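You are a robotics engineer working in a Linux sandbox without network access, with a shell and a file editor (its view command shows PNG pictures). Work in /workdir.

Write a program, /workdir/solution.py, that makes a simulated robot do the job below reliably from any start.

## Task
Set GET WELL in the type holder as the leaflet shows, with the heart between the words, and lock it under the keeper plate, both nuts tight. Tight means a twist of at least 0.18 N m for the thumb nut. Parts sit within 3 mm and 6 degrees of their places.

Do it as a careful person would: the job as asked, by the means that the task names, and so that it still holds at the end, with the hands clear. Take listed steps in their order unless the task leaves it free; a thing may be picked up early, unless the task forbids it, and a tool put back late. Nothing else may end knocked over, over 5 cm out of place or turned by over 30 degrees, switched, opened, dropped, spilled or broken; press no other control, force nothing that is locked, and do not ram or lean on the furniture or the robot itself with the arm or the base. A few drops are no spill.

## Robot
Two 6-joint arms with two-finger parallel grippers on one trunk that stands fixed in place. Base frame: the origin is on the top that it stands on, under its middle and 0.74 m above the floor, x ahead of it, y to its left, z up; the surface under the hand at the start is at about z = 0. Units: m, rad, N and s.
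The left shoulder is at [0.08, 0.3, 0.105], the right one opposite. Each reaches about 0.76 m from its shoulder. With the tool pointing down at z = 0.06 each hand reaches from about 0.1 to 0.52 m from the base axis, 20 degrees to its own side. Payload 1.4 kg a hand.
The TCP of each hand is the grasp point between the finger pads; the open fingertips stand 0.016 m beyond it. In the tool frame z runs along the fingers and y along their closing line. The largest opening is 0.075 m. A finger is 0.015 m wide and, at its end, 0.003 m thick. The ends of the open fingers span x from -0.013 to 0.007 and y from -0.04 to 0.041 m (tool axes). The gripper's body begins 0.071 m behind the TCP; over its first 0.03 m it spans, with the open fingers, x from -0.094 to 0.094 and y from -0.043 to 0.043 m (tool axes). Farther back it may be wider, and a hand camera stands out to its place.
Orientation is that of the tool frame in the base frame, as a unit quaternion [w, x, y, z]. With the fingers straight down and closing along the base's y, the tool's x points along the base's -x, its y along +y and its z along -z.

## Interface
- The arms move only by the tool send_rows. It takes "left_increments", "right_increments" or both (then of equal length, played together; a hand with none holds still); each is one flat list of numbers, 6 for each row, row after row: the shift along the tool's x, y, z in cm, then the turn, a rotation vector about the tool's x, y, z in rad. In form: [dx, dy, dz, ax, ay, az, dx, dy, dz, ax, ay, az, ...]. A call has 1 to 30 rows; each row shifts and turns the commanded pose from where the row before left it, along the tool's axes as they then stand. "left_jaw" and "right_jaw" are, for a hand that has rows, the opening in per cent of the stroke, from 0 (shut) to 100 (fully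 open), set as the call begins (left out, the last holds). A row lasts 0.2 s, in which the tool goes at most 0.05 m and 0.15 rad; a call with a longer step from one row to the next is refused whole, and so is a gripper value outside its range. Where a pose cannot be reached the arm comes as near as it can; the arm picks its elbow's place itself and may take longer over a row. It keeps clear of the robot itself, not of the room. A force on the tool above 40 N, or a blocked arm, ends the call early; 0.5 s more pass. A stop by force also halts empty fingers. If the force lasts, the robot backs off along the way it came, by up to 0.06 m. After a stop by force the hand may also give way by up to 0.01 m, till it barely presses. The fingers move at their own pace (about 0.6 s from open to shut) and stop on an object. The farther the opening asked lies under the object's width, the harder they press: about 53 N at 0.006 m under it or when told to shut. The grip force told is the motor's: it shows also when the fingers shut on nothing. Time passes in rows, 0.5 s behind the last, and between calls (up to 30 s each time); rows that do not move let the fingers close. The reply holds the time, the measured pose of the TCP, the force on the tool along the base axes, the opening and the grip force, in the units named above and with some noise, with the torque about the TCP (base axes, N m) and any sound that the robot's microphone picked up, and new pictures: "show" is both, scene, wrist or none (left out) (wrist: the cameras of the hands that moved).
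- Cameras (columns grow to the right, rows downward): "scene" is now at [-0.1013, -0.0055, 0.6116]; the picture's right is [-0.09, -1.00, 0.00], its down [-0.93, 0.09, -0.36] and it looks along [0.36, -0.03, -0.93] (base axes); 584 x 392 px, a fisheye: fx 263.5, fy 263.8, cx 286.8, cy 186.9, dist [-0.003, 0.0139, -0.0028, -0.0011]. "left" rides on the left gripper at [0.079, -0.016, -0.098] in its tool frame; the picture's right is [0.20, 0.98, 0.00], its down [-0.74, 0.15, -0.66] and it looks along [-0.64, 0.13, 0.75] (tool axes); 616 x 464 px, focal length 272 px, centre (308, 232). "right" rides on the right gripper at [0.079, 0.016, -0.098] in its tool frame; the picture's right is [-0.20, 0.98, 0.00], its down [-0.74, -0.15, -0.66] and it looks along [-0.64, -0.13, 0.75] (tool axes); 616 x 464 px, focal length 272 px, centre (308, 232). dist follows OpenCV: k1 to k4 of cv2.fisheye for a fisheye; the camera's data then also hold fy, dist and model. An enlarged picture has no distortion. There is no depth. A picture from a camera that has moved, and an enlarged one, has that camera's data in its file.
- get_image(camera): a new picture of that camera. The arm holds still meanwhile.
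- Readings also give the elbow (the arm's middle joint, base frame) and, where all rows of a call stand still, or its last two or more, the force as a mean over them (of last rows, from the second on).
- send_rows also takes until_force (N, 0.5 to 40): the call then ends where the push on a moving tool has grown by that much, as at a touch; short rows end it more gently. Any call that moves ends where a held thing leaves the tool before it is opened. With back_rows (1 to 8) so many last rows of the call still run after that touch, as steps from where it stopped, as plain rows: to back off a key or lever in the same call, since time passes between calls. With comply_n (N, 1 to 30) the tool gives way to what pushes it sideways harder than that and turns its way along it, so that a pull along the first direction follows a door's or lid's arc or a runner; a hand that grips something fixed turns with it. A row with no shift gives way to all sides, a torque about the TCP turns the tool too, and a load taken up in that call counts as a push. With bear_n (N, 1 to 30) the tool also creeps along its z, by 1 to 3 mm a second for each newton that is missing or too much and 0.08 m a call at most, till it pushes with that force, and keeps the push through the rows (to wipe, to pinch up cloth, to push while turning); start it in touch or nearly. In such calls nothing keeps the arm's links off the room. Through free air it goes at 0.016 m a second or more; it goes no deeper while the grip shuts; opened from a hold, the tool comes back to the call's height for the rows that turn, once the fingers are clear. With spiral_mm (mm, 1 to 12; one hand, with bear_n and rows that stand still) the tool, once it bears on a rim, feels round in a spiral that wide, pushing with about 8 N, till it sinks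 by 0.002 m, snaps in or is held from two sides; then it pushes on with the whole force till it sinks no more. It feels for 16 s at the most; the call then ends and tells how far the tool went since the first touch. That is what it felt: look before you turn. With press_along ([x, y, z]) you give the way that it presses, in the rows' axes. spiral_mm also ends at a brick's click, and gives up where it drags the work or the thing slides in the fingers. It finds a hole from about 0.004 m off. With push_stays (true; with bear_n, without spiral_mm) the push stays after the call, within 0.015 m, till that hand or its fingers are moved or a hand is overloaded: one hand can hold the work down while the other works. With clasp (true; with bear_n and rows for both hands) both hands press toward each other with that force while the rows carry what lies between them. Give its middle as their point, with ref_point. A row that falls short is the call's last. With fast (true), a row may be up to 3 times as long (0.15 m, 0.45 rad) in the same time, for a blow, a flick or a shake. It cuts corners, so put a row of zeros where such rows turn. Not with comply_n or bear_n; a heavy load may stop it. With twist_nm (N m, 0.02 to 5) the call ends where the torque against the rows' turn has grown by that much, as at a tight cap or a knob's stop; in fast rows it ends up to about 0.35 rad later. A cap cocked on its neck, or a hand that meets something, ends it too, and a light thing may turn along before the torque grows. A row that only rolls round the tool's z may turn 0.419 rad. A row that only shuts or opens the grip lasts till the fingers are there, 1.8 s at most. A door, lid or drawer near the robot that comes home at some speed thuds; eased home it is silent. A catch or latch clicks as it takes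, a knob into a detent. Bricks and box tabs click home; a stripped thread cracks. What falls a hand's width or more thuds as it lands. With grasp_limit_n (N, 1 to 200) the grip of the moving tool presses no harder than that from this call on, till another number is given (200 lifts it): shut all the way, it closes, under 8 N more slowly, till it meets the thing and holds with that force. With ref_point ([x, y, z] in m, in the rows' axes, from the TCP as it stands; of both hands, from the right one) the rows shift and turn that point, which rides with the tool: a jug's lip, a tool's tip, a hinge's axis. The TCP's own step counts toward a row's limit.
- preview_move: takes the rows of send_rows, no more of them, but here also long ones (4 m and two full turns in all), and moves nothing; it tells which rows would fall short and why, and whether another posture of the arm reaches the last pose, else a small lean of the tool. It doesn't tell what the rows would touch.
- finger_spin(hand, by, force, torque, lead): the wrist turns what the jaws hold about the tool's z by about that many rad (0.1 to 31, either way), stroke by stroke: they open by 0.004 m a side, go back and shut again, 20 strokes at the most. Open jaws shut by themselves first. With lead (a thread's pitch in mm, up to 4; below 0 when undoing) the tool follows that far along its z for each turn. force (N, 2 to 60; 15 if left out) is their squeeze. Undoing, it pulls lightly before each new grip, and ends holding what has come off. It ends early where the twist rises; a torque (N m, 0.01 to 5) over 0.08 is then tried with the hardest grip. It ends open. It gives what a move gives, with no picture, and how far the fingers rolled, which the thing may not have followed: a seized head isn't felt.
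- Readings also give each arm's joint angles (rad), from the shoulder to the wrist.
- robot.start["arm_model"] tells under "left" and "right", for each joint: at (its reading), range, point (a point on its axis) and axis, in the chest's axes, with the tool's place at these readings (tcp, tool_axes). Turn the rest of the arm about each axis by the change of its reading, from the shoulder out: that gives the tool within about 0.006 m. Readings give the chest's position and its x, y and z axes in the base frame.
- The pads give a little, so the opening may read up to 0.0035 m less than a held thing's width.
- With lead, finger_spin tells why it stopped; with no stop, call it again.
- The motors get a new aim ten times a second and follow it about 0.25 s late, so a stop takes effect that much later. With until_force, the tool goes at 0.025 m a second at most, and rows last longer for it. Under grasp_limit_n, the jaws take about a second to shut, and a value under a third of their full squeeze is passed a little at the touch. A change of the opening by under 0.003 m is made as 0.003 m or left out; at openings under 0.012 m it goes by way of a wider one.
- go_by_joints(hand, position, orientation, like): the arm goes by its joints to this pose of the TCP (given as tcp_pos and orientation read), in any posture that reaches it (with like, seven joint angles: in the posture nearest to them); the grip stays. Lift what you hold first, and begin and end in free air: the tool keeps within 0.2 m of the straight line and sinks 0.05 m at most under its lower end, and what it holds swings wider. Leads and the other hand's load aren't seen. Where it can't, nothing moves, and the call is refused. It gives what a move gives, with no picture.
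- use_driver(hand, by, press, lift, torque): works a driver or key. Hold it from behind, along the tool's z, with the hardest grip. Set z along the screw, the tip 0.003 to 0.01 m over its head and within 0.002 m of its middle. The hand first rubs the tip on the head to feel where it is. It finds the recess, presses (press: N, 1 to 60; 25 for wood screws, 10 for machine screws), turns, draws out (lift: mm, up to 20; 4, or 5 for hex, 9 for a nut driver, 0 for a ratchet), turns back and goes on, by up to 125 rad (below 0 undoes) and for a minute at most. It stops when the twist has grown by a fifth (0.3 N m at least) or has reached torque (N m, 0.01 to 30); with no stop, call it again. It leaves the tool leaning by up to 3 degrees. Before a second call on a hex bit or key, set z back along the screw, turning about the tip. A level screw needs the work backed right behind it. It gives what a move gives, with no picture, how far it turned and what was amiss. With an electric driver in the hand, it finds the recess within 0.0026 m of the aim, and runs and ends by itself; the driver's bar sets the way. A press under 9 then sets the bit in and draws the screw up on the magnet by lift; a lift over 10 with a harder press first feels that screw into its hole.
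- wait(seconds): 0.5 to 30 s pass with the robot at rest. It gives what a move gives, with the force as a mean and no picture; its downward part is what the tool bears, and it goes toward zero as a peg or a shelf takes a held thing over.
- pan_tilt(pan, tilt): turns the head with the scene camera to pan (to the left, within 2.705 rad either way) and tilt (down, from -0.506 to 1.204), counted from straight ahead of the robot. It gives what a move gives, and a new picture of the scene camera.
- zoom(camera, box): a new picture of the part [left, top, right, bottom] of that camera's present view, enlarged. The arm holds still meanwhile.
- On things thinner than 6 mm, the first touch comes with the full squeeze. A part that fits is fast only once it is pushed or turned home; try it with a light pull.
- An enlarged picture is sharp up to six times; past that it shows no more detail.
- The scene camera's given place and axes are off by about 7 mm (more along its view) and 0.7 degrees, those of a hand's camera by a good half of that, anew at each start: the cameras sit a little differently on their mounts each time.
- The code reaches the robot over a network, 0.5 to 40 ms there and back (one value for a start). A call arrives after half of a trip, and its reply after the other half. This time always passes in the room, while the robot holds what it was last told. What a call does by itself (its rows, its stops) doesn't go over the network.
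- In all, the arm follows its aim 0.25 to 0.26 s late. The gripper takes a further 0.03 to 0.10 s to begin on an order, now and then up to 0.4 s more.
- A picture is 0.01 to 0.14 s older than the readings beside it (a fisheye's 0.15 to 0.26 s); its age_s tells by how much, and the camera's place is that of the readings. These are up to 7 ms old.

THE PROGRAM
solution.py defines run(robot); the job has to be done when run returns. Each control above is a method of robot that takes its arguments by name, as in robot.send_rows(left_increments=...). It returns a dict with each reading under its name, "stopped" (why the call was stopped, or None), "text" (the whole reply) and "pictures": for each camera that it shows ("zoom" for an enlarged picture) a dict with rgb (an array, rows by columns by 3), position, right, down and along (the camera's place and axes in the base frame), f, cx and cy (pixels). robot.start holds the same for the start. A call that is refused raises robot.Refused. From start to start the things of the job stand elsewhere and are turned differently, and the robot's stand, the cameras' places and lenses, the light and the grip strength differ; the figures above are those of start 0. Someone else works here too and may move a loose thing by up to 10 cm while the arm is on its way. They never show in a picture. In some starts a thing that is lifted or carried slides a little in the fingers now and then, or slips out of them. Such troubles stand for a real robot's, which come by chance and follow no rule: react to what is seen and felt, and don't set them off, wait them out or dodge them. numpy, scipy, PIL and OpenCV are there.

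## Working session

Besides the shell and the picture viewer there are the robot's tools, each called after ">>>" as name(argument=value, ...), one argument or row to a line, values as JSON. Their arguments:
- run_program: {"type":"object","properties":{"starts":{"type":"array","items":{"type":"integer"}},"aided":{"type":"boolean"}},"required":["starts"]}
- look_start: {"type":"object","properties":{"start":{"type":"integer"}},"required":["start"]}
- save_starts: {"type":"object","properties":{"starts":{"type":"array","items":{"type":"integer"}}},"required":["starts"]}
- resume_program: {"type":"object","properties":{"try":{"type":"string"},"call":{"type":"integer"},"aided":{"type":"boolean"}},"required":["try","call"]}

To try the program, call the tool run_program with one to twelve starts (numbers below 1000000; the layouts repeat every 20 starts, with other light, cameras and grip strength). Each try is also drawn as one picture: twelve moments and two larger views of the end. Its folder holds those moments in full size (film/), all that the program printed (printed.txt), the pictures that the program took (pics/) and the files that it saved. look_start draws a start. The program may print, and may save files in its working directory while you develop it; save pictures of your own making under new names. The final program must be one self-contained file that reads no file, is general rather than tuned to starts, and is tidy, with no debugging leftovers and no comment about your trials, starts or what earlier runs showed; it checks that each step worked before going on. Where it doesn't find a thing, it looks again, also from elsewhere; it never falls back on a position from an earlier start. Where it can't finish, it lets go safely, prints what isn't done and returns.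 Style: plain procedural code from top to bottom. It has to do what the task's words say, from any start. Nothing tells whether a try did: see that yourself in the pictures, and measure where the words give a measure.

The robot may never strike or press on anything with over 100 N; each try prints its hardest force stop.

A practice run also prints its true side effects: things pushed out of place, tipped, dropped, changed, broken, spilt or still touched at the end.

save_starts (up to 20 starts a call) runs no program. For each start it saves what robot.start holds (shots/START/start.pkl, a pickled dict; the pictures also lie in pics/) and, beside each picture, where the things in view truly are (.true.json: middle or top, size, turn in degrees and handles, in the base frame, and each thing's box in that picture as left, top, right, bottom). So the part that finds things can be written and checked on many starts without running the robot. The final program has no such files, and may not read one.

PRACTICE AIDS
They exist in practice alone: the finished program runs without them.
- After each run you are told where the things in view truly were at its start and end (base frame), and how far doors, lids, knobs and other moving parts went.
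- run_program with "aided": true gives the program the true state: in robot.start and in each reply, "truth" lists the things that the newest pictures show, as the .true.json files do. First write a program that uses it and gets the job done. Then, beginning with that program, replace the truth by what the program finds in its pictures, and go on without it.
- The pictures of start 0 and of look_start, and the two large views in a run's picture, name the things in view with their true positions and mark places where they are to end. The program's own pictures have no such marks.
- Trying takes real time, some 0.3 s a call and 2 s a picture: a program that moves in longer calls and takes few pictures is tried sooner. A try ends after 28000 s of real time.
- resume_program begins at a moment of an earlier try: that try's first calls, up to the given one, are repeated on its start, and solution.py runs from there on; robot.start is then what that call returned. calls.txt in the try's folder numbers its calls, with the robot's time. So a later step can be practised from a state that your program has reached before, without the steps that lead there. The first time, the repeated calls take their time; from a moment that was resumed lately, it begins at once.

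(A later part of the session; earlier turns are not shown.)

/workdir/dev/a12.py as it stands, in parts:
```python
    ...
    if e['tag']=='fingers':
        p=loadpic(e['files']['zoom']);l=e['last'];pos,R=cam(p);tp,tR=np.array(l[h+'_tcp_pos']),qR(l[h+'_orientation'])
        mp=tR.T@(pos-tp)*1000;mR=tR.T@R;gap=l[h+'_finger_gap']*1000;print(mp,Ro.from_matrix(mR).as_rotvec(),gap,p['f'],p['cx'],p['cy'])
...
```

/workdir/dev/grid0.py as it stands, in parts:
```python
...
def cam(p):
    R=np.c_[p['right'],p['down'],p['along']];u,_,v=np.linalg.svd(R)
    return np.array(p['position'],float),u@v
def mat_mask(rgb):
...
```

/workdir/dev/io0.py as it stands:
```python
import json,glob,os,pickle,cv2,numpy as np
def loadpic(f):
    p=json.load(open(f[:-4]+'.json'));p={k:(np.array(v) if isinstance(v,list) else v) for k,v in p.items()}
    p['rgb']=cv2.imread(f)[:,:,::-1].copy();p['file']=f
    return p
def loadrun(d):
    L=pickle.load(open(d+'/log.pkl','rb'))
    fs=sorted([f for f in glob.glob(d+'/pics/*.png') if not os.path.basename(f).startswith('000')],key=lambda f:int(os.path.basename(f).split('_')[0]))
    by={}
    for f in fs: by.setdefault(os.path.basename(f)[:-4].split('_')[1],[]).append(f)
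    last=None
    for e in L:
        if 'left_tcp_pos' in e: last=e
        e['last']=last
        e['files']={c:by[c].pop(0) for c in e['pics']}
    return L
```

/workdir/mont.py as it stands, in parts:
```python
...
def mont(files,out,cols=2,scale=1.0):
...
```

View /tmp/m.png

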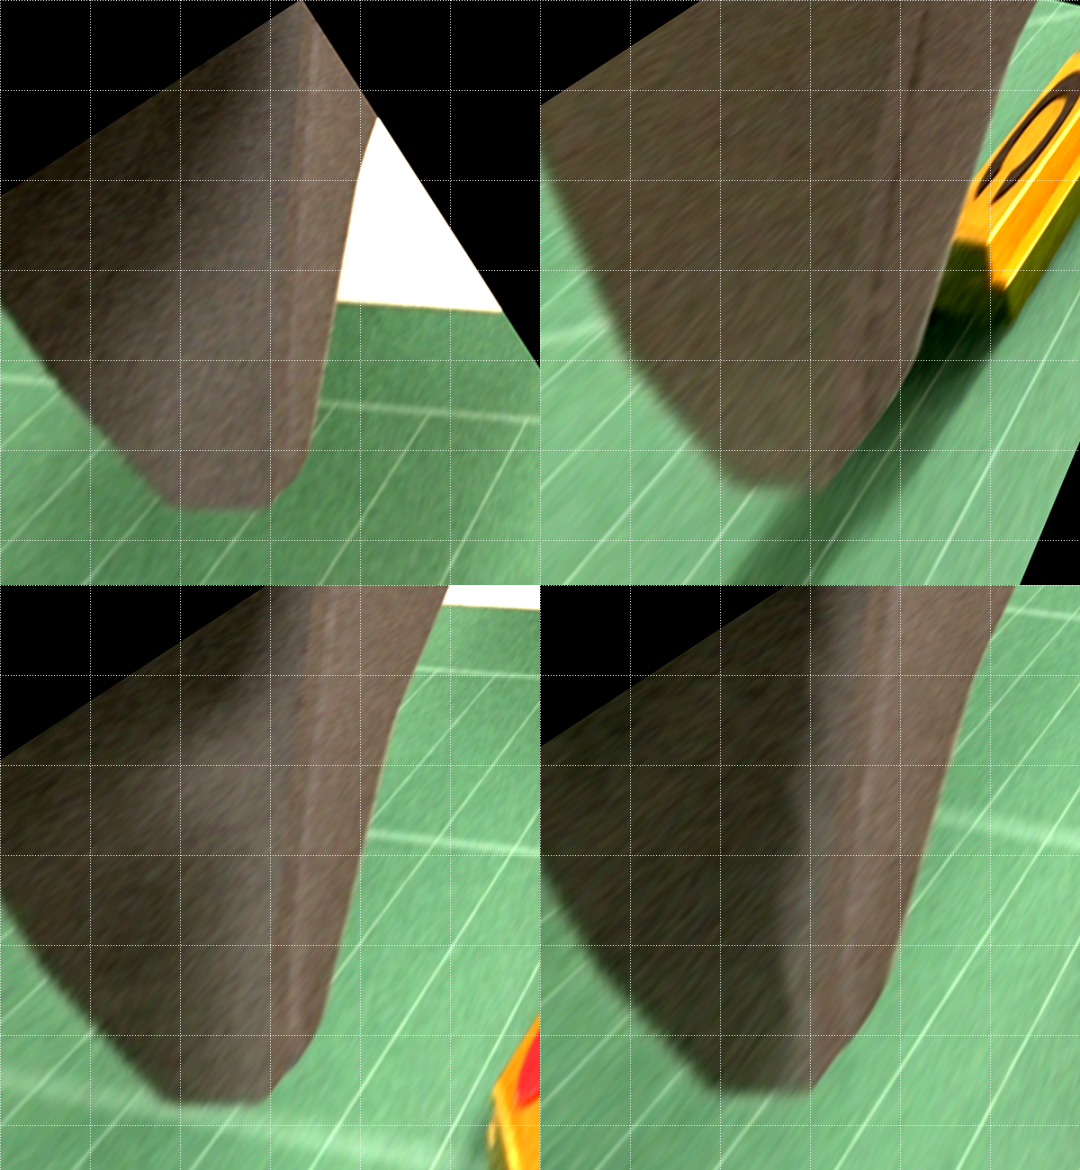

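```bash
mkdir -p /workdir/src; cd /workdir/src; cat > a_geometry.py <<'E'
"""Sets GET, a heart and WELL in the type holder and locks the row under the keeper plate.

Lengths are in millimetres and angles in radians, in the base frame. A pose is a 4 x 4 matrix.
"""
import itertools

import cv2
import numpy as np
from scipy.spatial import ConvexHull
from scipy.spatial.transform import Rotation

# ---------------------------------------------------------------- poses

X, Y, Z = np.eye(3)
DEGREE = np.pi / 180


def turn(vector):
    """The pose that turns by a rotation vector."""
    pose = np.eye(4)
    pose[:3, :3] = cv2.Rodrigues(np.array(vector, float))[0]
    return pose


def shift(vector):
    """The pose that shifts by a vector."""
    pose = np.eye(4)
    pose[:3, 3] = vector
    return pose


def inverse(pose):
    return np.linalg.inv(pose)


def length(vector):
    return np.linalg.norm(vector, axis=-1)


def unit(vector):
    return vector / np.maximum(length(vector), 1e-12)[..., None]


def wrap(value, period=2 * np.pi):
    return (value + period / 2) % period - period / 2


def apply(pose, points):
    return np.asarray(points, float) @ pose[:3, :3].T + pose[:3, 3]


def turn_of(pose):
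    return Rotation.from_matrix(pose[:3, :3]).as_rotvec()


def heading(pose):
    return np.arctan2(pose[1, 0], pose[0, 0])


def tilt_of(pose):
    return np.arccos(np.clip(pose[2, 2], -1, 1))


def nudged(pose, step):
    """The pose shifted by step[:3] and turned about its own origin by step[3:], both along the base axes."""
    result = turn(step[3:]) @ pose
    result[:3, 3] = pose[:3, 3] + step[:3]
    return result


def difference(pose, origin):
    """The step that nudges origin into pose."""
    return np.r_[pose[:3, 3] - origin[:3, 3], turn_of(pose @ inverse(origin))]


def standing(x, y, z, angle):
    return shift([x, y, z]) @ turn(Z * angle)


def box(half_x, half_y, low, high):
    """The corners of a box that is centred on the z axis."""
    return np.array(list(itertools.product((-half_x, half_x), (-half_y, half_y), (low, high))), float)


def drum(radius, low, high, sides=12):
    """The corners of a prism round the z axis."""
    angles = np.arange(sides) * 2 * np.pi / sides
    return np.array([(radius * np.cos(a), radius * np.sin(a), z) for a in angles for z in (low, high)])


E
cat > c_vision.py <<'E'
# ---------------------------------------------------------------- pictures

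def camera_pose(picture):
    left, _, right = np.linalg.svd(np.c_[picture["right"], picture["down"], picture["along"]])
    pose = shift(1000 * np.array(picture["position"]))
    pose[:3, :3] = left @ right
    return pose


def make_view(picture):
    """A pinhole picture with its camera's pose, a smoothed copy for edges and its level of grain."""
    rgb = np.ascontiguousarray(picture["rgb"][..., :3], np.uint8)
    soft = cv2.GaussianBlur(np.sqrt(rgb.astype(np.float32) + 4), (0, 0), 0.7)
    grain = float(np.median(length(soft[::3, 1::2][:, :200] - soft[::3, ::2][:, :200])))
    return {"rgb": rgb, "soft": soft, "grain": max(0.06, grain), "f": float(picture["f"]),
            "centre": np.array([picture["cx"], picture["cy"]]) - 0.5, "pose": camera_pose(picture)}


def project(view, points):
    seen = apply(inverse(view["pose"]), points)
    return seen[..., :2] / np.maximum(seen[..., 2:], 1.0) * view["f"] + view["centre"]


def camera_rays(view, pixels):
    flat = (np.asarray(pixels, float) - view["centre"]) / view["f"]
    return np.concatenate([flat, np.ones_like(flat[..., :1])], -1)


def on_level(view, pixels, height):
    """Where the rays through the pixels meet a level plane."""
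    rays = camera_rays(view, pixels) @ view["pose"][:3, :3].T
    eye = view["pose"][:3, 3]
    return eye + rays * (height - eye[2]) / np.minimum(rays[..., 2:], -1e-3)


def in_picture(view, pixels, margin=4):
    rows, columns = view["rgb"].shape[:2]
    return ((pixels > margin) & (pixels < np.array([columns, rows]) - 1 - margin)).all(-1)


def sample(image, pixels):
    pixels = np.asarray(pixels, np.float32)
    return cv2.remap(image, pixels[..., 0], pixels[..., 1], cv2.INTER_LINEAR, borderMode=cv2.BORDER_REPLICATE)


def flat_picture(view, image, pose, half_x, half_y, step):
    """The image as it lies on the x-y plane of a pose, with x to the right and y upward."""
    x, y = np.meshgrid(np.arange(step / 2 - half_x, half_x, step), np.arange(half_y - step / 2, -half_y, -step))
    return sample(image, project(view, apply(pose, np.stack([x, y, 0 * x], -1))))


def outline_mask(view, solids):
    mask = np.zeros(view["rgb"].shape[:2], np.uint8)
    for corners in solids:
        hull = cv2.convexHull(np.round(8 * np.clip(project(view, corners), -4000, 4000)).astype(np.int32))
        cv2.fillConvexPoly(mask, hull, 1, shift=3)
    return mask > 0


def colours(view, blur=1.0):
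    """Red, green and blue, smoothed and kept above zero."""
    return np.moveaxis(cv2.GaussianBlur(view["rgb"].astype(np.float32), (0, 0), blur) + 3, -1, 0)


def mat_mask(view):
    red, green, blue = colours(view, 1.5)
    return (green > 1.16 * red) & (blue > 0.62 * green) & (blue < 1.08 * green)


def pieces(mask, least):
    """The pixels of each connected piece of a mask that has at least so many."""
    count, labels, stats, _ = cv2.connectedComponentsWithStats(mask.astype(np.uint8))
    return [np.argwhere(labels == k)[:, ::-1].astype(float) for k in range(1, count) if stats[k, 4] >= least]


# ---------------------------------------------------------------- the camera's pose from the mat's grid

def grid_lines(view):
    """Points on the mat's thin bright lines, and the lines' directions there."""
    scale = float(np.clip(0.6 + view["f"] / 600, 1.0, 2.6))
    size = 2 * round(2 * scale) + 1
    on_mat = cv2.erode(mat_mask(view).astype(np.uint8), np.ones((size, size), np.uint8), borderValue=0) > 0
    if on_mat.sum() < 2000:
        return np.zeros((0, 2)), np.zeros((0, 2))
    grey = cv2.GaussianBlur(np.log(view["rgb"].astype(np.float32).sum(2) + 20), (0, 0), scale)
    slope_y, slope_x = np.gradient(grey)
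    xx, yy = (cv2.Sobel(grey, cv2.CV_32F, dx, dy, ksize=1) for dx, dy in ((2, 0), (0, 2)))
    xy = np.gradient(slope_x, axis=0)
    even, odd = (cv2.GaussianBlur(part, (0, 0), 1.5 * scale) for part in (xx - yy, 2 * xy))
    angle, strength = 0.5 * np.arctan2(-odd, -even), np.hypot(even, odd)
    nx, ny = np.cos(angle), np.sin(angle)
    bend = xx * nx * nx + 2 * xy * nx * ny + yy * ny * ny
    offset = -(slope_x * nx + slope_y * ny) / np.minimum(bend, -1e-9)
    crest = on_mat & (np.abs(offset * nx) <= 0.5) & (np.abs(offset * ny) <= 0.5) & (-bend > 0.6 * strength)
    crest &= strength > 2 * np.percentile(strength[on_mat], 40)
    y, x = np.nonzero(crest)
    keep = slice(None, None, len(x) // 4000 + 1)
    return np.c_[x + (offset * nx)[crest], y + (offset * ny)[crest]][keep], np.c_[-ny[crest], nx[crest]][keep]


def grid_pose(view, guess):
    """The camera's pose in the grid's frame, true in x and y up to whole squares; None if the grid is unclear."""
    pixels, directions = grid_lines(view)
    if len(pixels) < 300:
        return None
    rays, axes = camera_rays(view, pixels), guess[:3, :3]
    planes = unit(np.cross(rays, np.c_[directions, np.zeros(len(rays))]))
    for width in (0.15, 0.1, 0.06, 0.04, 0.03, 0.03):
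        normals = planes @ axes.T
        along = (np.abs(normals[:, 1]) < np.abs(normals[:, 0])).astype(int)
        miss, slopes = normals[np.arange(len(along)), along], np.cross(normals, np.eye(3)[along])
        weighted = slopes.T / (1 + (miss / width) ** 2) ** 2
        axes = turn(np.linalg.solve(weighted @ slopes + np.eye(3), -weighted @ miss))[:3, :3] @ axes
    keep = (np.abs(miss) < 0.12) & (unit(rays @ axes.T)[:, 2] < -0.35)
    rays, across = rays[keep], 1 - along[keep]
    if np.bincount(across, minlength=2).min() < 80:
        return None
    each, ways = np.arange(len(rays)), rays @ axes.T
    spans = -ways[each, across] / ways[:, 2]
    heights = guess[2, 3] - MAT_TOP + np.arange(-20, 20, 0.5)
    waves = np.exp(2j * np.pi * np.outer(heights, spans) / GRID) * unit(ways)[:, 2] ** 2
    sums = np.array([waves[:, across == axis].sum(1) for axis in (0, 1)])
    best = np.abs(sums).sum(0).argmax()
    eye = np.r_[-np.angle(sums[:, best]) * GRID / (2 * np.pi), heights[best]]
    for width in (3, 2, 1, 0.7, 0.5, 0.3, 0.3, 0.3):
        ways = rays @ axes.T
        spans = -ways[each, across] / ways[:, 2]
        slopes = np.c_[np.eye(2)[across], spans] * (-eye[2] / ways[:, 2:])
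        blur = length((slopes @ axes)[:, :2]) / 120
        miss = wrap(eye[across] + eye[2] * spans, GRID) / blur
        slopes = np.c_[np.eye(2)[across], spans, np.cross(ways, slopes)] / blur[:, None]
        weighted = slopes.T / (1 + (miss / width) ** 2) ** 2
        step = np.linalg.solve(weighted @ slopes + 1e-6 * np.eye(6), -weighted @ miss)
        eye, axes = eye + step[:3], turn(step[3:])[:3, :3] @ axes
    spread = np.sqrt(np.diag(np.linalg.inv(weighted @ slopes + 1e-6 * np.eye(6))))
    pose = shift(eye + Z * MAT_TOP)
    pose[:3, :3] = axes
    clear = (np.abs(miss) < 0.4).mean() > 0.66 and spread[3:].max() < 0.01
    return pose if clear and length(difference(pose, guess)[3:]) < 10 * DEGREE else None


# ---------------------------------------------------------------- fitting a thing's edges to a picture

def edge(start, end, face, other_face=None, step=1.5, trim=0.8):
    """Points of a straight edge, each with the edge's direction and the normals of the faces that meet there."""
    start, end = np.array(start, float), np.array(end, float)
    way, size = unit(end - start), length(end - start)
    points = start + np.linspace(trim, size - trim, max(2, int(size / step)))[:, None] * way
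    rest = np.r_[way, face, face if other_face is None else other_face]
    return np.c_[points, np.tile(rest, (len(points), 1))]


def rim(half_x, half_y, z, face, at=(0, 0), **spacing):
    """The edges of a level rectangle; face is the outward and the upward part of the normal beside them."""
    sides = []
    for out in (X, Y, -X, -Y):
        middle, half = np.r_[at, z] + out * [half_x, half_y, 0], np.cross(Z, out) * [half_x, half_y, 0]
        sides.append(edge(middle - half, middle + half, out * face[0] + Z * face[1], **spacing))
    return np.vstack(sides)


def ring(radius, z, face, at=(0, 0), count=32):
    """The edge of a level circle, as for rim."""
    angles = np.arange(count) * 2 * np.pi / count
    out = np.c_[np.cos(angles), np.sin(angles), 0 * angles]
    normals = out * face[0] + Z * face[1]
    return np.c_[np.r_[at, z] + radius * out, np.cross(Z, out), normals, normals]


def placed(pose, edges):
    result = (edges.reshape(-1, 4, 3) @ pose[:3, :3].T).reshape(-1, 12)
    result[:, :3] += pose[:3, 3]
    return result


def hidden(view, points, solids):
    """Which points lie behind any of the convex solids."""
    result = np.zeros(len(points), bool)
    ways = unit(view["pose"][:3, 3] - points)
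    for corners in solids:
        faces = ConvexHull(corners).equations
        rates = ways @ faces[:, :3].T
        meets = -(points @ faces[:, :3].T + faces[:, 3]) / np.where(np.abs(rates) < 1e-9, 1e-9, rates)
        enter, leave = np.where(rates < 0, meets, -1e9).max(1), np.where(rates >= 0, meets, 1e9).min(1)
        result |= (enter < leave) & (leave > 0.3)
    return result


def visible_edges(view, shape, pose, others=()):
    edges = placed(pose, shape["edges"])
    ways = unit(view["pose"][:3, 3] - edges[:, :3])
    keep = np.maximum((ways * edges[:, 6:9]).sum(1), (ways * edges[:, 9:]).sum(1)) > 0.1
    keep &= in_picture(view, project(view, edges[:, :3]))
    keep[keep] = ~hidden(view, edges[keep, :3], [apply(pose, core) for core in shape["cores"]] + list(others))
    return shape["edges"][keep]


def nearest_edges(view, edges, width):
    """For each point of placed edges: the normal in the picture, the way to an edge there and that edge's weight."""
    pixels = project(view, edges[:, :3])
    along = unit(project(view, edges[:, :3] + 0.1 * edges[:, 3:6]) - pixels)
    normals = np.c_[-along[:, 1], along[:, 0]]
    offsets = np.arange(-int(3 * width) - 2.5, int(3 * width) + 2.6, 0.5)
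    lines = pixels[:, None] + offsets[:, None] * normals[:, None]
    profiles = sum(sample(view["soft"], lines + k * along[:, None]) for k in range(-2, 3)) / 5
    steps = length(profiles[:, 2:] - profiles[:, :-2])
    before, peak, after = steps[:, :-2], steps[:, 1:-1], steps[:, 2:]
    places = offsets[2:-2] + 0.25 * np.clip((before - after) / np.minimum(before - 2 * peak + after, -1e-6), -2, 2)
    strength = np.clip(np.where((peak > before) & (peak >= after), peak, 0) / view["grain"] - 1.1, 0, 4)
    best = (np.arange(len(edges)), (strength ** 0.7 * np.exp(-0.5 * (places / width) ** 2)).argmax(1))
    return normals, places[best], np.minimum(strength[best] / 2.5, 1)


def fit_edges(view, shape, pose, spread, reach=1.0, others=(), about=None):
    """Moves a shape from pose onto the edges within reach in the picture; gives its pose and how well it matches.

    spread tells how far the shape may lie from the pose `about` along and about each base axis.
    """
    about = pose if about is None else about
    firmness = np.diag(1 / np.square(spread, dtype=float))
    eye, axes = view["pose"][:3, 3], view["pose"][:3, :3]
    first = max(1.0, reach * view["f"] / length(pose[:3, 3] - eye))
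    for count, width in enumerate(np.geomspace(first, 0.8, 8)):
        if count % 3 == 0:
            shown = visible_edges(view, shape, pose, others)
        if len(shown) < 12:
            return pose, 0.0
        edges = placed(pose, shown)
        normals, miss, weights = nearest_edges(view, edges, width)
        seen = (edges[:, :3] - eye) @ axes
        slopes = np.c_[normals, -(normals * seen[:, :2]).sum(1) / seen[:, 2]] * view["f"] / seen[:, 2:] @ axes.T
        slopes = np.c_[slopes, np.cross(edges[:, :3] - pose[:3, 3], slopes)]
        weighted = slopes.T * weights / (1 + (miss / width) ** 2) ** 2 * min(1, 200 / len(miss)) / width ** 2
        pull = weighted @ miss + firmness @ difference(about, pose)
        pose = nudged(pose, np.linalg.solve(weighted @ slopes + firmness, pull))
    _, miss, weights = nearest_edges(view, placed(pose, shown), 1.0)
    return pose, float(np.mean(weights * np.exp(-0.5 * miss ** 2)))


E
cat > b_robot.py <<'E'
MAT_TOP=6.;GRID=25.
E
cd ../dev; cat > dv.py <<'E'
import glob,os,sys,json,pickle
for f in sorted(glob.glob('/workdir/src/[a-y]_*.py')): exec(compile(open(f).read(),f,'exec'))
sys.path.append('/workdir');from mont import mont
from io0 import loadpic,loadrun
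np.set_printoptions(precision=3,suppress=True,linewidth=170)
def V(f):
    if not f.startswith('/'): f=glob.glob('/workdir/runs/'+f.split(':')[0]+'*/pics/'+f.split(':')[1]+'*.png')[-1]
    v=make_view(loadpic(f));v['file']=f;return v
def draw(v,items,s=2,crop=None,gamma=0.7):
    im=cv2.resize((255*(v['rgb'][:,:,::-1]/255.)**gamma).astype('u1'),None,fx=s,fy=s,interpolation=cv2.INTER_CUBIC)
    for k,P in enumerate(items):
        for u,w in (project(v,P[:,:3])+.5)*s-.5:
            if 1<u<im.shape[1]-2 and 1<w<im.shape[0]-2: im[int(round(w)),int(round(u))-1:int(round(u))+1]=[(255,0,255),(255,255,0),(0,0,255),(0,255,0)][k%4]
    if crop is not None:
        c=(project(v,crop[0])*s).astype(int);h=crop[1];im=cv2.copyMakeBorder(im,h,h,h,h,0)[max(0,c[1]):max(0,c[1])+2*h,max(0,c[0]):max(0,c[0])+2*h]
    return im
def bundle(obs,model,par,fixed,widths=(3,2,2,1.5,1.5,1,1,.8,.8),damp=3.):
    """obs: dicts view,pose,spread,(others),(key),(arg); poses sharing key are one"""
    names=[k for k in par if k not in fixed];K=len(names);keys=sorted({o.setdefault('key',i) for i,o in enumerate(obs)},key=str)
    for o in obs: o.setdefault('about',o['pose'])
    for wd in widths:
        H=np.zeros((K+6*len(keys),)*2);b=np.zeros(len(H));sc=[]
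        for o in obs:
            v=o['view'];arg=o.get('arg',());M=model(par,*arg);E=M['edges'];vis=visible_edges(v,M,o['pose'],o.get('others',()))
            ok=(E[:,None,:6]==vis[None,:,:6]).all(2).any(1)
            e=placed(o['pose'],E[ok]);w_=max(.7,wd*v['f']/900);n,m,w=nearest_edges(v,e,w_);p0=project(v,e[:,:3])
            J=np.zeros((len(m),len(H)));i=K+6*keys.index(o['key'])
            for k in range(K): J[:,k]=((project(v,apply(o['pose'],model({**par,names[k]:par[names[k]]+1e-4},*arg)['edges'][ok,:3]))-p0)*n).sum(1)/1e-4
            for k in range(6): J[:,i+k]=((project(v,apply(nudged(o['pose'],np.eye(6)[k]*1e-5),E[ok,:3]))-p0)*n).sum(1)/1e-5
            W=w/(1+(m/w_)**2)**2;H+=(J.T*W)@J;b+=(J.T*W)@m;F=1/np.square(o['spread'],dtype=float);H[i:i+6,i:i+6]+=np.diag(F);b[i:i+6]+=F*difference(o['about'],o['pose'])
            sc.append(np.mean(w*np.exp(-.5*m*m)))
        dx=np.linalg.solve(H+np.diag([damp]*K+[1e-6]*6*len(keys)),b)
        for k in range(K): par[names[k]]+=dx[k]
        for o in obs: i=K+6*keys.index(o['key']);o['pose']=nudged(o['pose'],dx[i:i+6])
    print(np.round(sc,2));print({k:round(float(v),2) for k,v in par.items()})
def tool_read(r,h):
    q=r[h+'_orientation'];T=shift(1000*np.array(r[h+'_tcp_pos']));T[:3,:3]=Rotation.from_quat([*q[1:],q[0]]).as_matrix();return T
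E
cat > a13.py <<'E'
from dv import *
def seg(a,b,n): 
    a=np.array(a,float);b=np.array(b,float);P=a+np.linspace(.08,.92,n)[:,None]*(b-a);return np.c_[P,np.tile(np.r_[unit(b-a),X,-Z],(n,1))]
def fingers(a,gap,camy):
    out=[]
    for s in (-1,1):
        P=lambda x,w,z:(x,s*(gap/2+w),z)
        if gap/2>s*camy+8:
            out+=[seg(P(a['x0'],0,16),P(a['x1'],0,4),10),seg(P(a['x1'],0,4),P(a['x2'],0,-8),10),seg(P(a['x2'],0,-8),P(a['x3'],0,-20),8),seg(P(a['x0'],0,16),P(a['x4'],0,16),6)]
        out+=[seg(P(a['x5'],a['w5'],11),P(a['x6'],a['w6'],-2),10),seg(P(a['x6'],a['w6'],-2),P(a['x7'],a['w7'],-16),10),seg(P(a['x4'],a['w4'],15),P(a['x5'],a['w5'],11),4)]
    return dict(edges=np.vstack(out),cores=[])
par=dict(x0=-10.5,x1=-22,x2=-31,x3=-38,x4=0,w4=1.5,x5=1,w5=2.7,x6=2,w6=4.2,x7=3,w7=6)
L=loadrun('../runs/007_start4');obs=[]
for e in L:
    if e['tag']=='fingers':
        v=V(os.path.abspath(e['files']['zoom']));v['pose']=inverse(tool_read(e['last'],'right'))@v['pose']
        obs.append(dict(view=v,pose=np.eye(4),spread=[5,5,5,.007,.007,.007],key=0,arg=(e['last']['right_finger_gap']*1000,16)))
bundle(obs,fingers,par,['x4'],widths=(8,8,6,6,4,4,3,3,2,2,1.5,1.5,1,1),damp=.3)
print(difference(obs[0]['pose'],np.eye(4)))
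mont([draw(o['view'],[placed(o['pose'],fingers(par,*o['arg'])['edges'])],1) for o in obs],'/tmp/m.png',2)
res={'left':[],'right':[]}
for s in range(20):
    st=pickle.load(open(f'../shots/{s}/start.pkl','rb'))
    for h in res:
        v=make_view(st['pictures'][h]);v['pose']=inverse(tool_read(st,h))@v['pose'];sh=fingers(par,st[h+'_finger_gap']*1000,16 if h=='right' else -16)
        best=max((fit_edges(v,sh,shift([x,y,0]),[6,6,6,.004,.004,.004],2.5,about=np.eye(4)) for x in (-5,0,5,10) for y in (-6,0,6)),key=lambda r:r[1])
        res[h].append(np.r_[difference(best[0],np.eye(4))*[1,1,1,1e3,1e3,1e3],best[1]])
for h in res: print(h);print(np.array(res[h]).round(2));print(np.mean(res[h],0),np.std(res[h],0))
E
python a13.py
```

```text
[0.85 0.61 0.32 0.17]
{'x0': -12.71, 'x1': -23.63, 'x2': -31.71, 'x3': -37.31, 'x4': 0.0, 'w4': -0.92, 'x5': -0.21, 'w5': 2.85, 'x6': -1.29, 'w6': 5.51, 'x7': 0.49, 'w7': 6.91}
[ 2.644  0.565  0.23   0.009 -0.    -0.002]
left
[[ 9.35  5.1  -2.45 -0.27  0.53  1.23  0.62]
 [ 9.05  4.87  1.7  -6.59 -0.28  2.42  0.9 ]
 [ 1.94  0.41  5.2  -7.58 -0.04  2.26  0.9 ]
 [ 6.93 -0.99 -5.36 -5.92  0.11  0.64  0.89]
 [ 2.69  1.67  1.25 -5.46 -0.04  1.81  0.93]
 [ 7.36 -3.32  1.49 -1.67 -0.73  1.    0.95]
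 [ 4.66 -2.48  5.61 -6.74 -0.79  3.79  0.94]
 [ 6.51 -0.82 -1.91 -3.13 -0.12  0.23  0.94]
 [ 6.58  1.54 -3.68 -6.74  0.84  3.39  0.83]
 [ 6.01 -2.11 -1.8  -3.08 -0.38  1.08  0.93]
 [ 6.97  3.38 -2.83 -1.19  0.07  2.03  0.86]
 [ 3.28  1.    1.48 -6.23 -0.9   2.9   0.93]
 [ 7.62 -2.45  1.42 -2.31 -0.9   1.18  0.94]
 [ 2.85  6.89  2.24 -6.02 -0.14  1.54  0.91]
 [10.09  6.04 -7.69 -0.27  1.15 -0.5   0.53]
 [ 8.2  -1.62 -3.88 -4.7  -0.16  1.12  0.92]
 [11.84 -0.28 -4.23 -1.8  -0.98 -0.69  0.58]
 [10.4  -2.98 -1.59 -4.15 -0.29  0.77  0.72]
 [ 0.42 -1.82  3.55 -6.12 -0.27  2.64  0.93]
 [ 7.85 -2.68 -3.   -7.24  0.49  1.74  0.91]]
[ 6.53   0.467 -0.724 -4.36  -0.141  1.53   0.852] [2.984 3.149 3.488 2.374 0.564 1.148 0.128]
right
[[ 6.67  3.49  0.74  3.24 -1.11 -3.2   0.85]
 [ 7.87  1.54  3.66  3.31 -0.75 -3.48  0.91]
 [ 2.76  1.29 -1.58  4.02 -1.07 -2.7   0.92]
 [ 3.62 -6.17  6.58  3.07  0.55 -2.88  0.88]
 [ 2.36  0.47 -0.12  5.77 -0.39 -3.3   0.89]
 [ 6.83  0.97 -2.71  3.7  -1.29 -2.45  0.95]
 [ 6.68  1.2   1.77  7.33 -0.92 -4.68  0.86]
 [ 9.25  1.27  2.39 -1.14 -0.7  -0.22  0.89]
 [ 4.13 -1.8  -0.35  6.38 -0.38 -3.63  0.87]
 [12.16 -2.28 -2.51  2.81 -0.3  -2.49  0.92]
 [ 4.79 -0.4   3.67  2.93 -1.15 -3.41  0.85]
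 [ 5.33 -1.81 -4.87  4.62 -0.56 -3.01  0.92]
 [11.95 -2.06 -5.39  7.89 -1.05 -3.98  0.91]
 [ 6.1  -3.7   2.75  3.94 -0.1  -2.    0.9 ]
 [ 5.14 -0.57  4.35 -1.17  0.79 -0.87  0.75]
 [ 6.35  4.67 -3.41  0.41 -0.54 -1.12  0.92]
 [ 8.71 -2.   -1.32  2.14 -1.13 -1.59  0.9 ]
 [ 2.11 -0.56  4.39  3.   -0.22 -3.58  0.88]
 [ 3.27 -0.01  0.16  2.11 -0.87 -3.31  0.85]
 [ 4.63 -2.32  4.16 -2.32 -0.88  0.39  0.94]]
[ 6.035 -0.439  0.618  3.101 -0.603 -2.575  0.887] [2.798 2.411 3.296 2.627 0.542 1.273 0.043]
```

View /tmp/m.png

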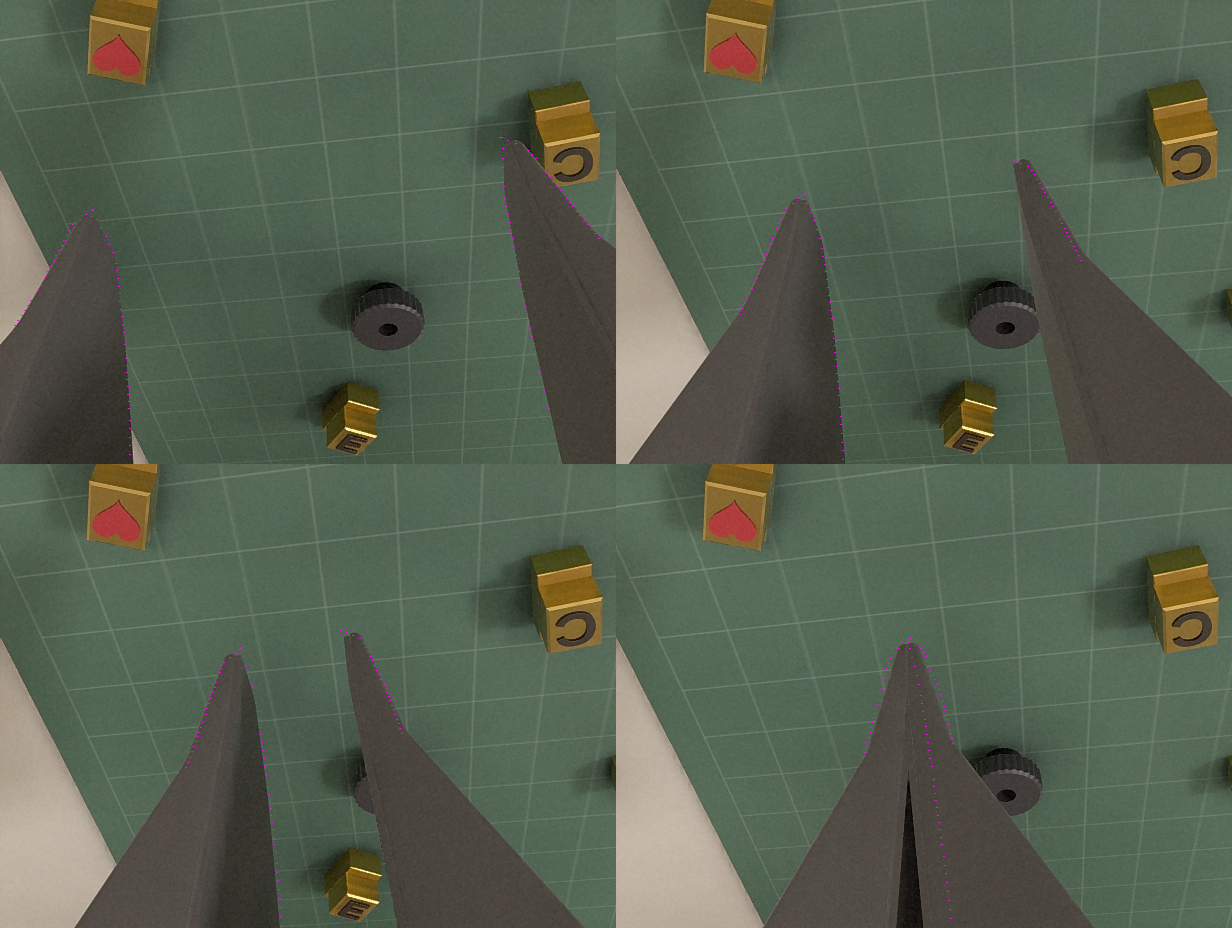

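```bash
cd /workdir/dev; cat > a14.py <<'E'
from dv import *
L=loadrun('../runs/007_start4');D=[]
for e in L:
    if e['tag']=='fingers':
        v=V(os.path.abspath(e['files']['zoom']));T=inverse(tool_read(e['last'],'right'))@v['pose']
        if not D: T0=T
        v['pose']=T0;D.append((v,e['last']['right_finger_gap']*1000))
eye=T0[:3,3];ts=np.arange(-0.65,0.4,0.0004)
for phi in np.r_[34,34.5,35,35.5,36,36.5,37,37.5,38,39,40,41,42,43,44,45,46,48,50,52,54]:
    d=np.array([-np.sin(phi*DEGREE),0,np.cos(phi*DEGREE)]);rows={'outL':[],'inL':[],'inR':[],'outR':[]}
    for v,gap in D:
        uv=project(v,eye+100*(d+ts[:,None]*Y));r,g,b=sample(cv2.GaussianBlur(v['rgb'].astype('f4'),(0,0),1.0),uv[None])[0].T
        f=np.clip(((r/g)-0.88)/0.2,-1,1);ins=in_picture(v,uv,1)
        m=(f>0)&(r<75)&(b>0.7*g)
        for s,nm in ((-1,'L'),(1,'R')):
            rho=np.hypot(79+0,97+16) if phi<37 else 78/np.sin(phi*DEGREE)
            t0=(s*(gap/2+1.5)+1-eye[1])/rho;i=np.argmin(np.abs(ts-t0)+10*~m)
            if abs(ts[i]-t0)>0.03: continue
            a=b_=i
            while a>0 and m[a-1]:a-=1
            while b_<len(ts)-1 and m[b_+1]:b_+=1
            o,n=(a,b_) if s<0 else (b_,a)
            if ins[o]: rows['out'+nm].append((gap,ts[o]))
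            if ins[n] and gap>5: rows['in'+nm].append((gap,ts[n]))
    line=f'{phi:5.1f}'
    for k,r in rows.items():
        r=np.array(r);s=-1 if 'L' in k else 1
        if len(r)>=2:
            c=np.polyfit(r[:,1],s*r[:,0]/2,1);res=np.polyval(c,r[:,1])-s*r[:,0]/2;rho=c[0];P=eye+rho*d
            line+=f' | {k} x{P[0]:6.1f} z{P[2]:6.1f} y{eye[1]-c[1]:5.1f} e{np.abs(res).max():.2f} n{len(r)}'
    print(line)
E
python a14.py
```

```text
 34.0
 34.5
 35.0 | outL x   2.9 z  11.5 y -1.5 e0.39 n4 | inL x  -0.1 z  15.7 y  0.4 e0.07 n3 | inR x  -0.7 z  16.6 y  0.4 e0.04 n3 | outR x   3.1 z  11.2 y  3.3 e0.38 n4
 35.5 | outL x   3.1 z   9.2 y -1.8 e0.39 n4 | inL x  -1.8 z  16.1 y  0.2 e0.06 n3 | inR x  -1.7 z  16.0 y  0.3 e0.12 n3 | outR x   2.9 z   9.6 y  3.6 e0.39 n4
 36.0 | outL x   2.9 z   7.6 y -2.2 e0.43 n4 | inL x  -3.3 z  16.1 y  0.2 e0.06 n3 | inR x  -2.6 z  15.1 y  0.3 e0.14 n3 | outR x   2.9 z   7.6 y  4.0 e0.40 n4
 36.5 | outL x   2.8 z   5.8 y -2.6 e0.43 n4 | inL x  -4.9 z  16.2 y  0.2 e0.03 n3 | inR x  -3.4 z  14.2 y  0.2 e0.20 n3 | outR x   2.8 z   5.8 y  4.4 e0.39 n4
 37.0 | outL x   2.9 z   3.8 y -2.8 e0.43 n4 | inL x  -6.6 z  16.4 y  0.1 e0.01 n3 | inR x  -4.8 z  14.0 y  0.1 e0.26 n3 | outR x   2.4 z   4.6 y  4.7 e0.42 n4
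 37.5 | outL x   2.9 z   2.1 y -3.2 e0.42 n4 | inL x  -8.1 z  16.3 y  0.1 e0.01 n3 | inR x  -6.3 z  14.0 y  0.1 e0.30 n3 | outR x   2.4 z   2.7 y  5.0 e0.42 n4
 38.0 | outL x   3.0 z   0.1 y -3.5 e0.41 n4 | inL x  -9.6 z  16.3 y  0.1 e0.01 n3 | inR x  -7.2 z  13.2 y  0.0 e0.26 n3 | outR x   2.3 z   1.0 y  5.3 e0.44 n4
 39.0 | outL x   2.2 z  -2.3 y -4.3 e0.47 n4 | inL x -12.1 z  15.4 y -0.0 e0.01 n3 | inR x  -9.3 z  11.9 y  0.1 e0.31 n3 | outR x   2.6 z  -2.7 y  6.0 e0.38 n4
 40.0 | outL x   2.2 z  -5.5 y -5.0 e0.48 n4 | inL x -13.4 z  13.0 y  0.2 e0.07 n3 | inR x -11.4 z  10.6 y  0.1 e0.29 n3 | outR x   2.8 z  -6.3 y  6.5 e0.40 n4
 41.0 | outL x   2.2 z  -8.8 y -5.5 e0.47 n4 | inL x -15.5 z  11.6 y -0.0 e0.09 n3 | inR x -13.0 z   8.8 y  0.2 e0.27 n3 | outR x   2.8 z  -9.4 y  7.2 e0.41 n4
 42.0 | outL x   2.3 z -11.9 y -6.0 e0.48 n4 | inL x -16.9 z   9.4 y  0.1 e0.06 n3 | inR x -15.0 z   7.3 y  0.2 e0.25 n3 | outR x   2.8 z -12.4 y  7.8 e0.40 n4
 43.0 | outL x   2.2 z -14.8 y -7.0 e0.47 n4 | inL x -18.4 z   7.3 y  0.2 e0.03 n3 | inR x -16.7 z   5.6 y  0.3 e0.14 n3 | outR x   3.1 z -15.7 y  8.7 e0.40 n4
 44.0 | outL x   5.6 z -21.1 y -6.8 e0.29 n3 | inL x -20.4 z   5.9 y  0.0 e0.08 n3 | inR x -18.7 z   4.1 y  0.3 e0.12 n3 | outR x   4.6 z -20.0 y 10.0 e0.24 n3
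 45.0 | outL x   5.5 z -23.5 y -7.9 e0.35 n3 | inL x -21.9 z   3.8 y  0.1 e0.00 n3 | inR x   2.2 z -20.2 y -4.5 e4.93 n3 | outR x -31.4 z  13.3 y 16.9 e3.38 n3
 46.0 | outL x   4.4 z -25.0 y -9.4 e0.42 n3 | inL x -23.6 z   2.0 y  0.1 e0.00 n3 | inR x   2.6 z -23.3 y -4.9 e4.71 n3 | outR x -29.8 z   8.0 y 18.2 e3.03 n3
 48.0 | outL x   4.4 z -29.8 y-11.5 e0.42 n3 | inL x -26.6 z  -2.0 y  0.0 e0.01 n3 | inR x -22.6 z  -5.6 y  0.2 e0.52 n3 | outR x -12.2 z -14.9 y 17.5 e1.14 n3
 50.0 | outL x   4.3 z -34.4 y-13.3 e0.24 n3 | inL x -29.6 z  -5.9 y -0.1 e0.00 n3 | inR x -29.7 z  -5.9 y  1.0 e0.03 n3 | outR x   5.7 z -35.5 y 16.0 e0.35 n3
 52.0 | outL x   4.3 z -38.7 y-15.1 e0.23 n3 | inL x -33.7 z  -8.9 y -0.5 e0.08 n3 | inR x -32.5 z  -9.9 y  1.3 e0.02 n3 | outR x   5.7 z -39.7 y 17.8 e0.29 n3
 54.0 | inL x -36.4 z -13.1 y -0.5 e0.03 n3 | inR x -35.9 z -13.5 y  1.5 e0.01 n3 | outR x   9.2 z -46.3 y 19.2 e0.00 n2
```

```bash
cd /workdir/dev; cat > a13.py <<'E'
from dv import *
def seg(a,b,n): 
    a=np.array(a,float);b=np.array(b,float);P=a+np.linspace(.08,.92,n)[:,None]*(b-a);return np.c_[P,np.tile(np.r_[unit(b-a),X,-Z],(n,1))]
def fingers(a,gap,camy):
    out=[]
    for s in (-1,1):
        P=lambda x,w,z:(x,s*(gap/2+w),z)
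        if gap/2>s*camy+8:
            out+=[seg(P(a['x0'],0,16),P(a['x1'],0,4),10),seg(P(a['x1'],0,4),P(a['x2'],0,-8),10),seg(P(a['x2'],0,-8),P(a['x3'],0,-20),8),seg(P(a['x0'],0,16),P(4,0,16),8)]
        out+=[seg(P(a['x5'],a['w5'],11),P(a['x6'],a['w6'],-2),10),seg(P(a['x6'],a['w6'],-2),P(a['x7'],a['w7'],-13),10)]
    return dict(edges=np.vstack(out),cores=[])
par=dict(x0=-7,x1=-18.3,x2=-27.5,x3=-36,x5=5,w5=2.7,x6=5,w6=4.9,x7=5.5,w7=7)
L=loadrun('../runs/007_start4');obs=[]
for e in L:
    if e['tag']=='fingers' and e['last']['right_finger_gap']>0.01:
        v=V(os.path.abspath(e['files']['zoom']));v['pose']=inverse(tool_read(e['last'],'right'))@v['pose']
        obs.append(dict(view=v,pose=shift([-3.7,0,0]),about=np.eye(4),spread=[3,3,3,.004,.004,.004],key=99,arg=(e['last']['right_finger_gap']*1000,16)))
bundle(obs,fingers,par,['x0'],widths=(3,3,2,2,1.5,1.5,1,1),damp=1)
print(difference(obs[0]['pose'],np.eye(4)))
for s in range(20):
    st=pickle.load(open(f'../shots/{s}/start.pkl','rb'))
    for h in ('left','right'):
        v=make_view(st['pictures'][h]);v['pose']=inverse(tool_read(st,h))@v['pose'];arg=(st[h+'_finger_gap']*1000,16 if h=='right' else -16);sh=fingers(par,*arg)
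        best=max((fit_edges(v,sh,shift([x,y,0]),[6,6,6,.004,.004,.004],2.5,about=np.eye(4)) for x in (-8,-4,0,4,8) for y in (-6,0,6)),key=lambda r:r[1])
        obs.append(dict(view=v,pose=best[0],about=np.eye(4),spread=[3,3,3,.004,.004,.004],arg=arg))
bundle(obs,fingers,par,[],widths=(3,3,2,2,1.5,1.5,1,1,1,1,1,1),damp=.01)
r=np.array([difference(o['pose'],np.eye(4)) for o in obs[3:]])*[1,1,1,1e3,1e3,1e3]
for k in (0,1): print(r[k::2].mean(0),r[k::2].std(0))
mont([draw(o['view'],[placed(o['pose'],fingers(par,*o['arg'])['edges'])],1) for o in obs[:3]]+[draw(o['view'],[placed(o['pose'],fingers(par,*o['arg'])['edges'])],3)[450:914,650:1266] for o in obs[3:4]],'/tmp/m.png',2)
E
python a13.py
```

```text
[0.68 0.53 0.54]
{'x0': -7.0, 'x1': -18.48, 'x2': -27.47, 'x3': -35.31, 'x5': 3.25, 'w5': 3.77, 'x6': 3.88, 'w6': 5.7, 'x7': 3.74, 'w7': 8.01}
[-2.885  0.292 -0.081 -0.001 -0.    -0.003]
[0.84 0.58 0.63 0.96 0.86 0.96 0.93 0.9  0.95 0.96 0.91 0.97 0.91 0.97 0.95 0.96 0.84 0.96 0.9  0.85 0.9  0.98 0.94 0.87 0.88 0.95 0.94 0.96 0.95 0.96 0.94 0.6  0.78
 0.98 0.96 0.97 0.93 0.97 0.89 0.97 0.86 0.94 0.95]
{'x0': -6.15, 'x1': -17.25, 'x2': -25.72, 'x3': -34.14, 'x5': 5.03, 'w5': 3.32, 'x6': 4.89, 'w6': 5.69, 'x7': 5.04, 'w7': 7.7}
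[ 0.755  0.326 -1.607 -2.064 -0.212  0.993] [3.683 2.981 4.497 1.485 0.443 0.992]
[-0.217 -0.485  0.576  0.353  0.123 -1.202] [2.811 2.416 3.23  2.154 0.406 1.289]
```

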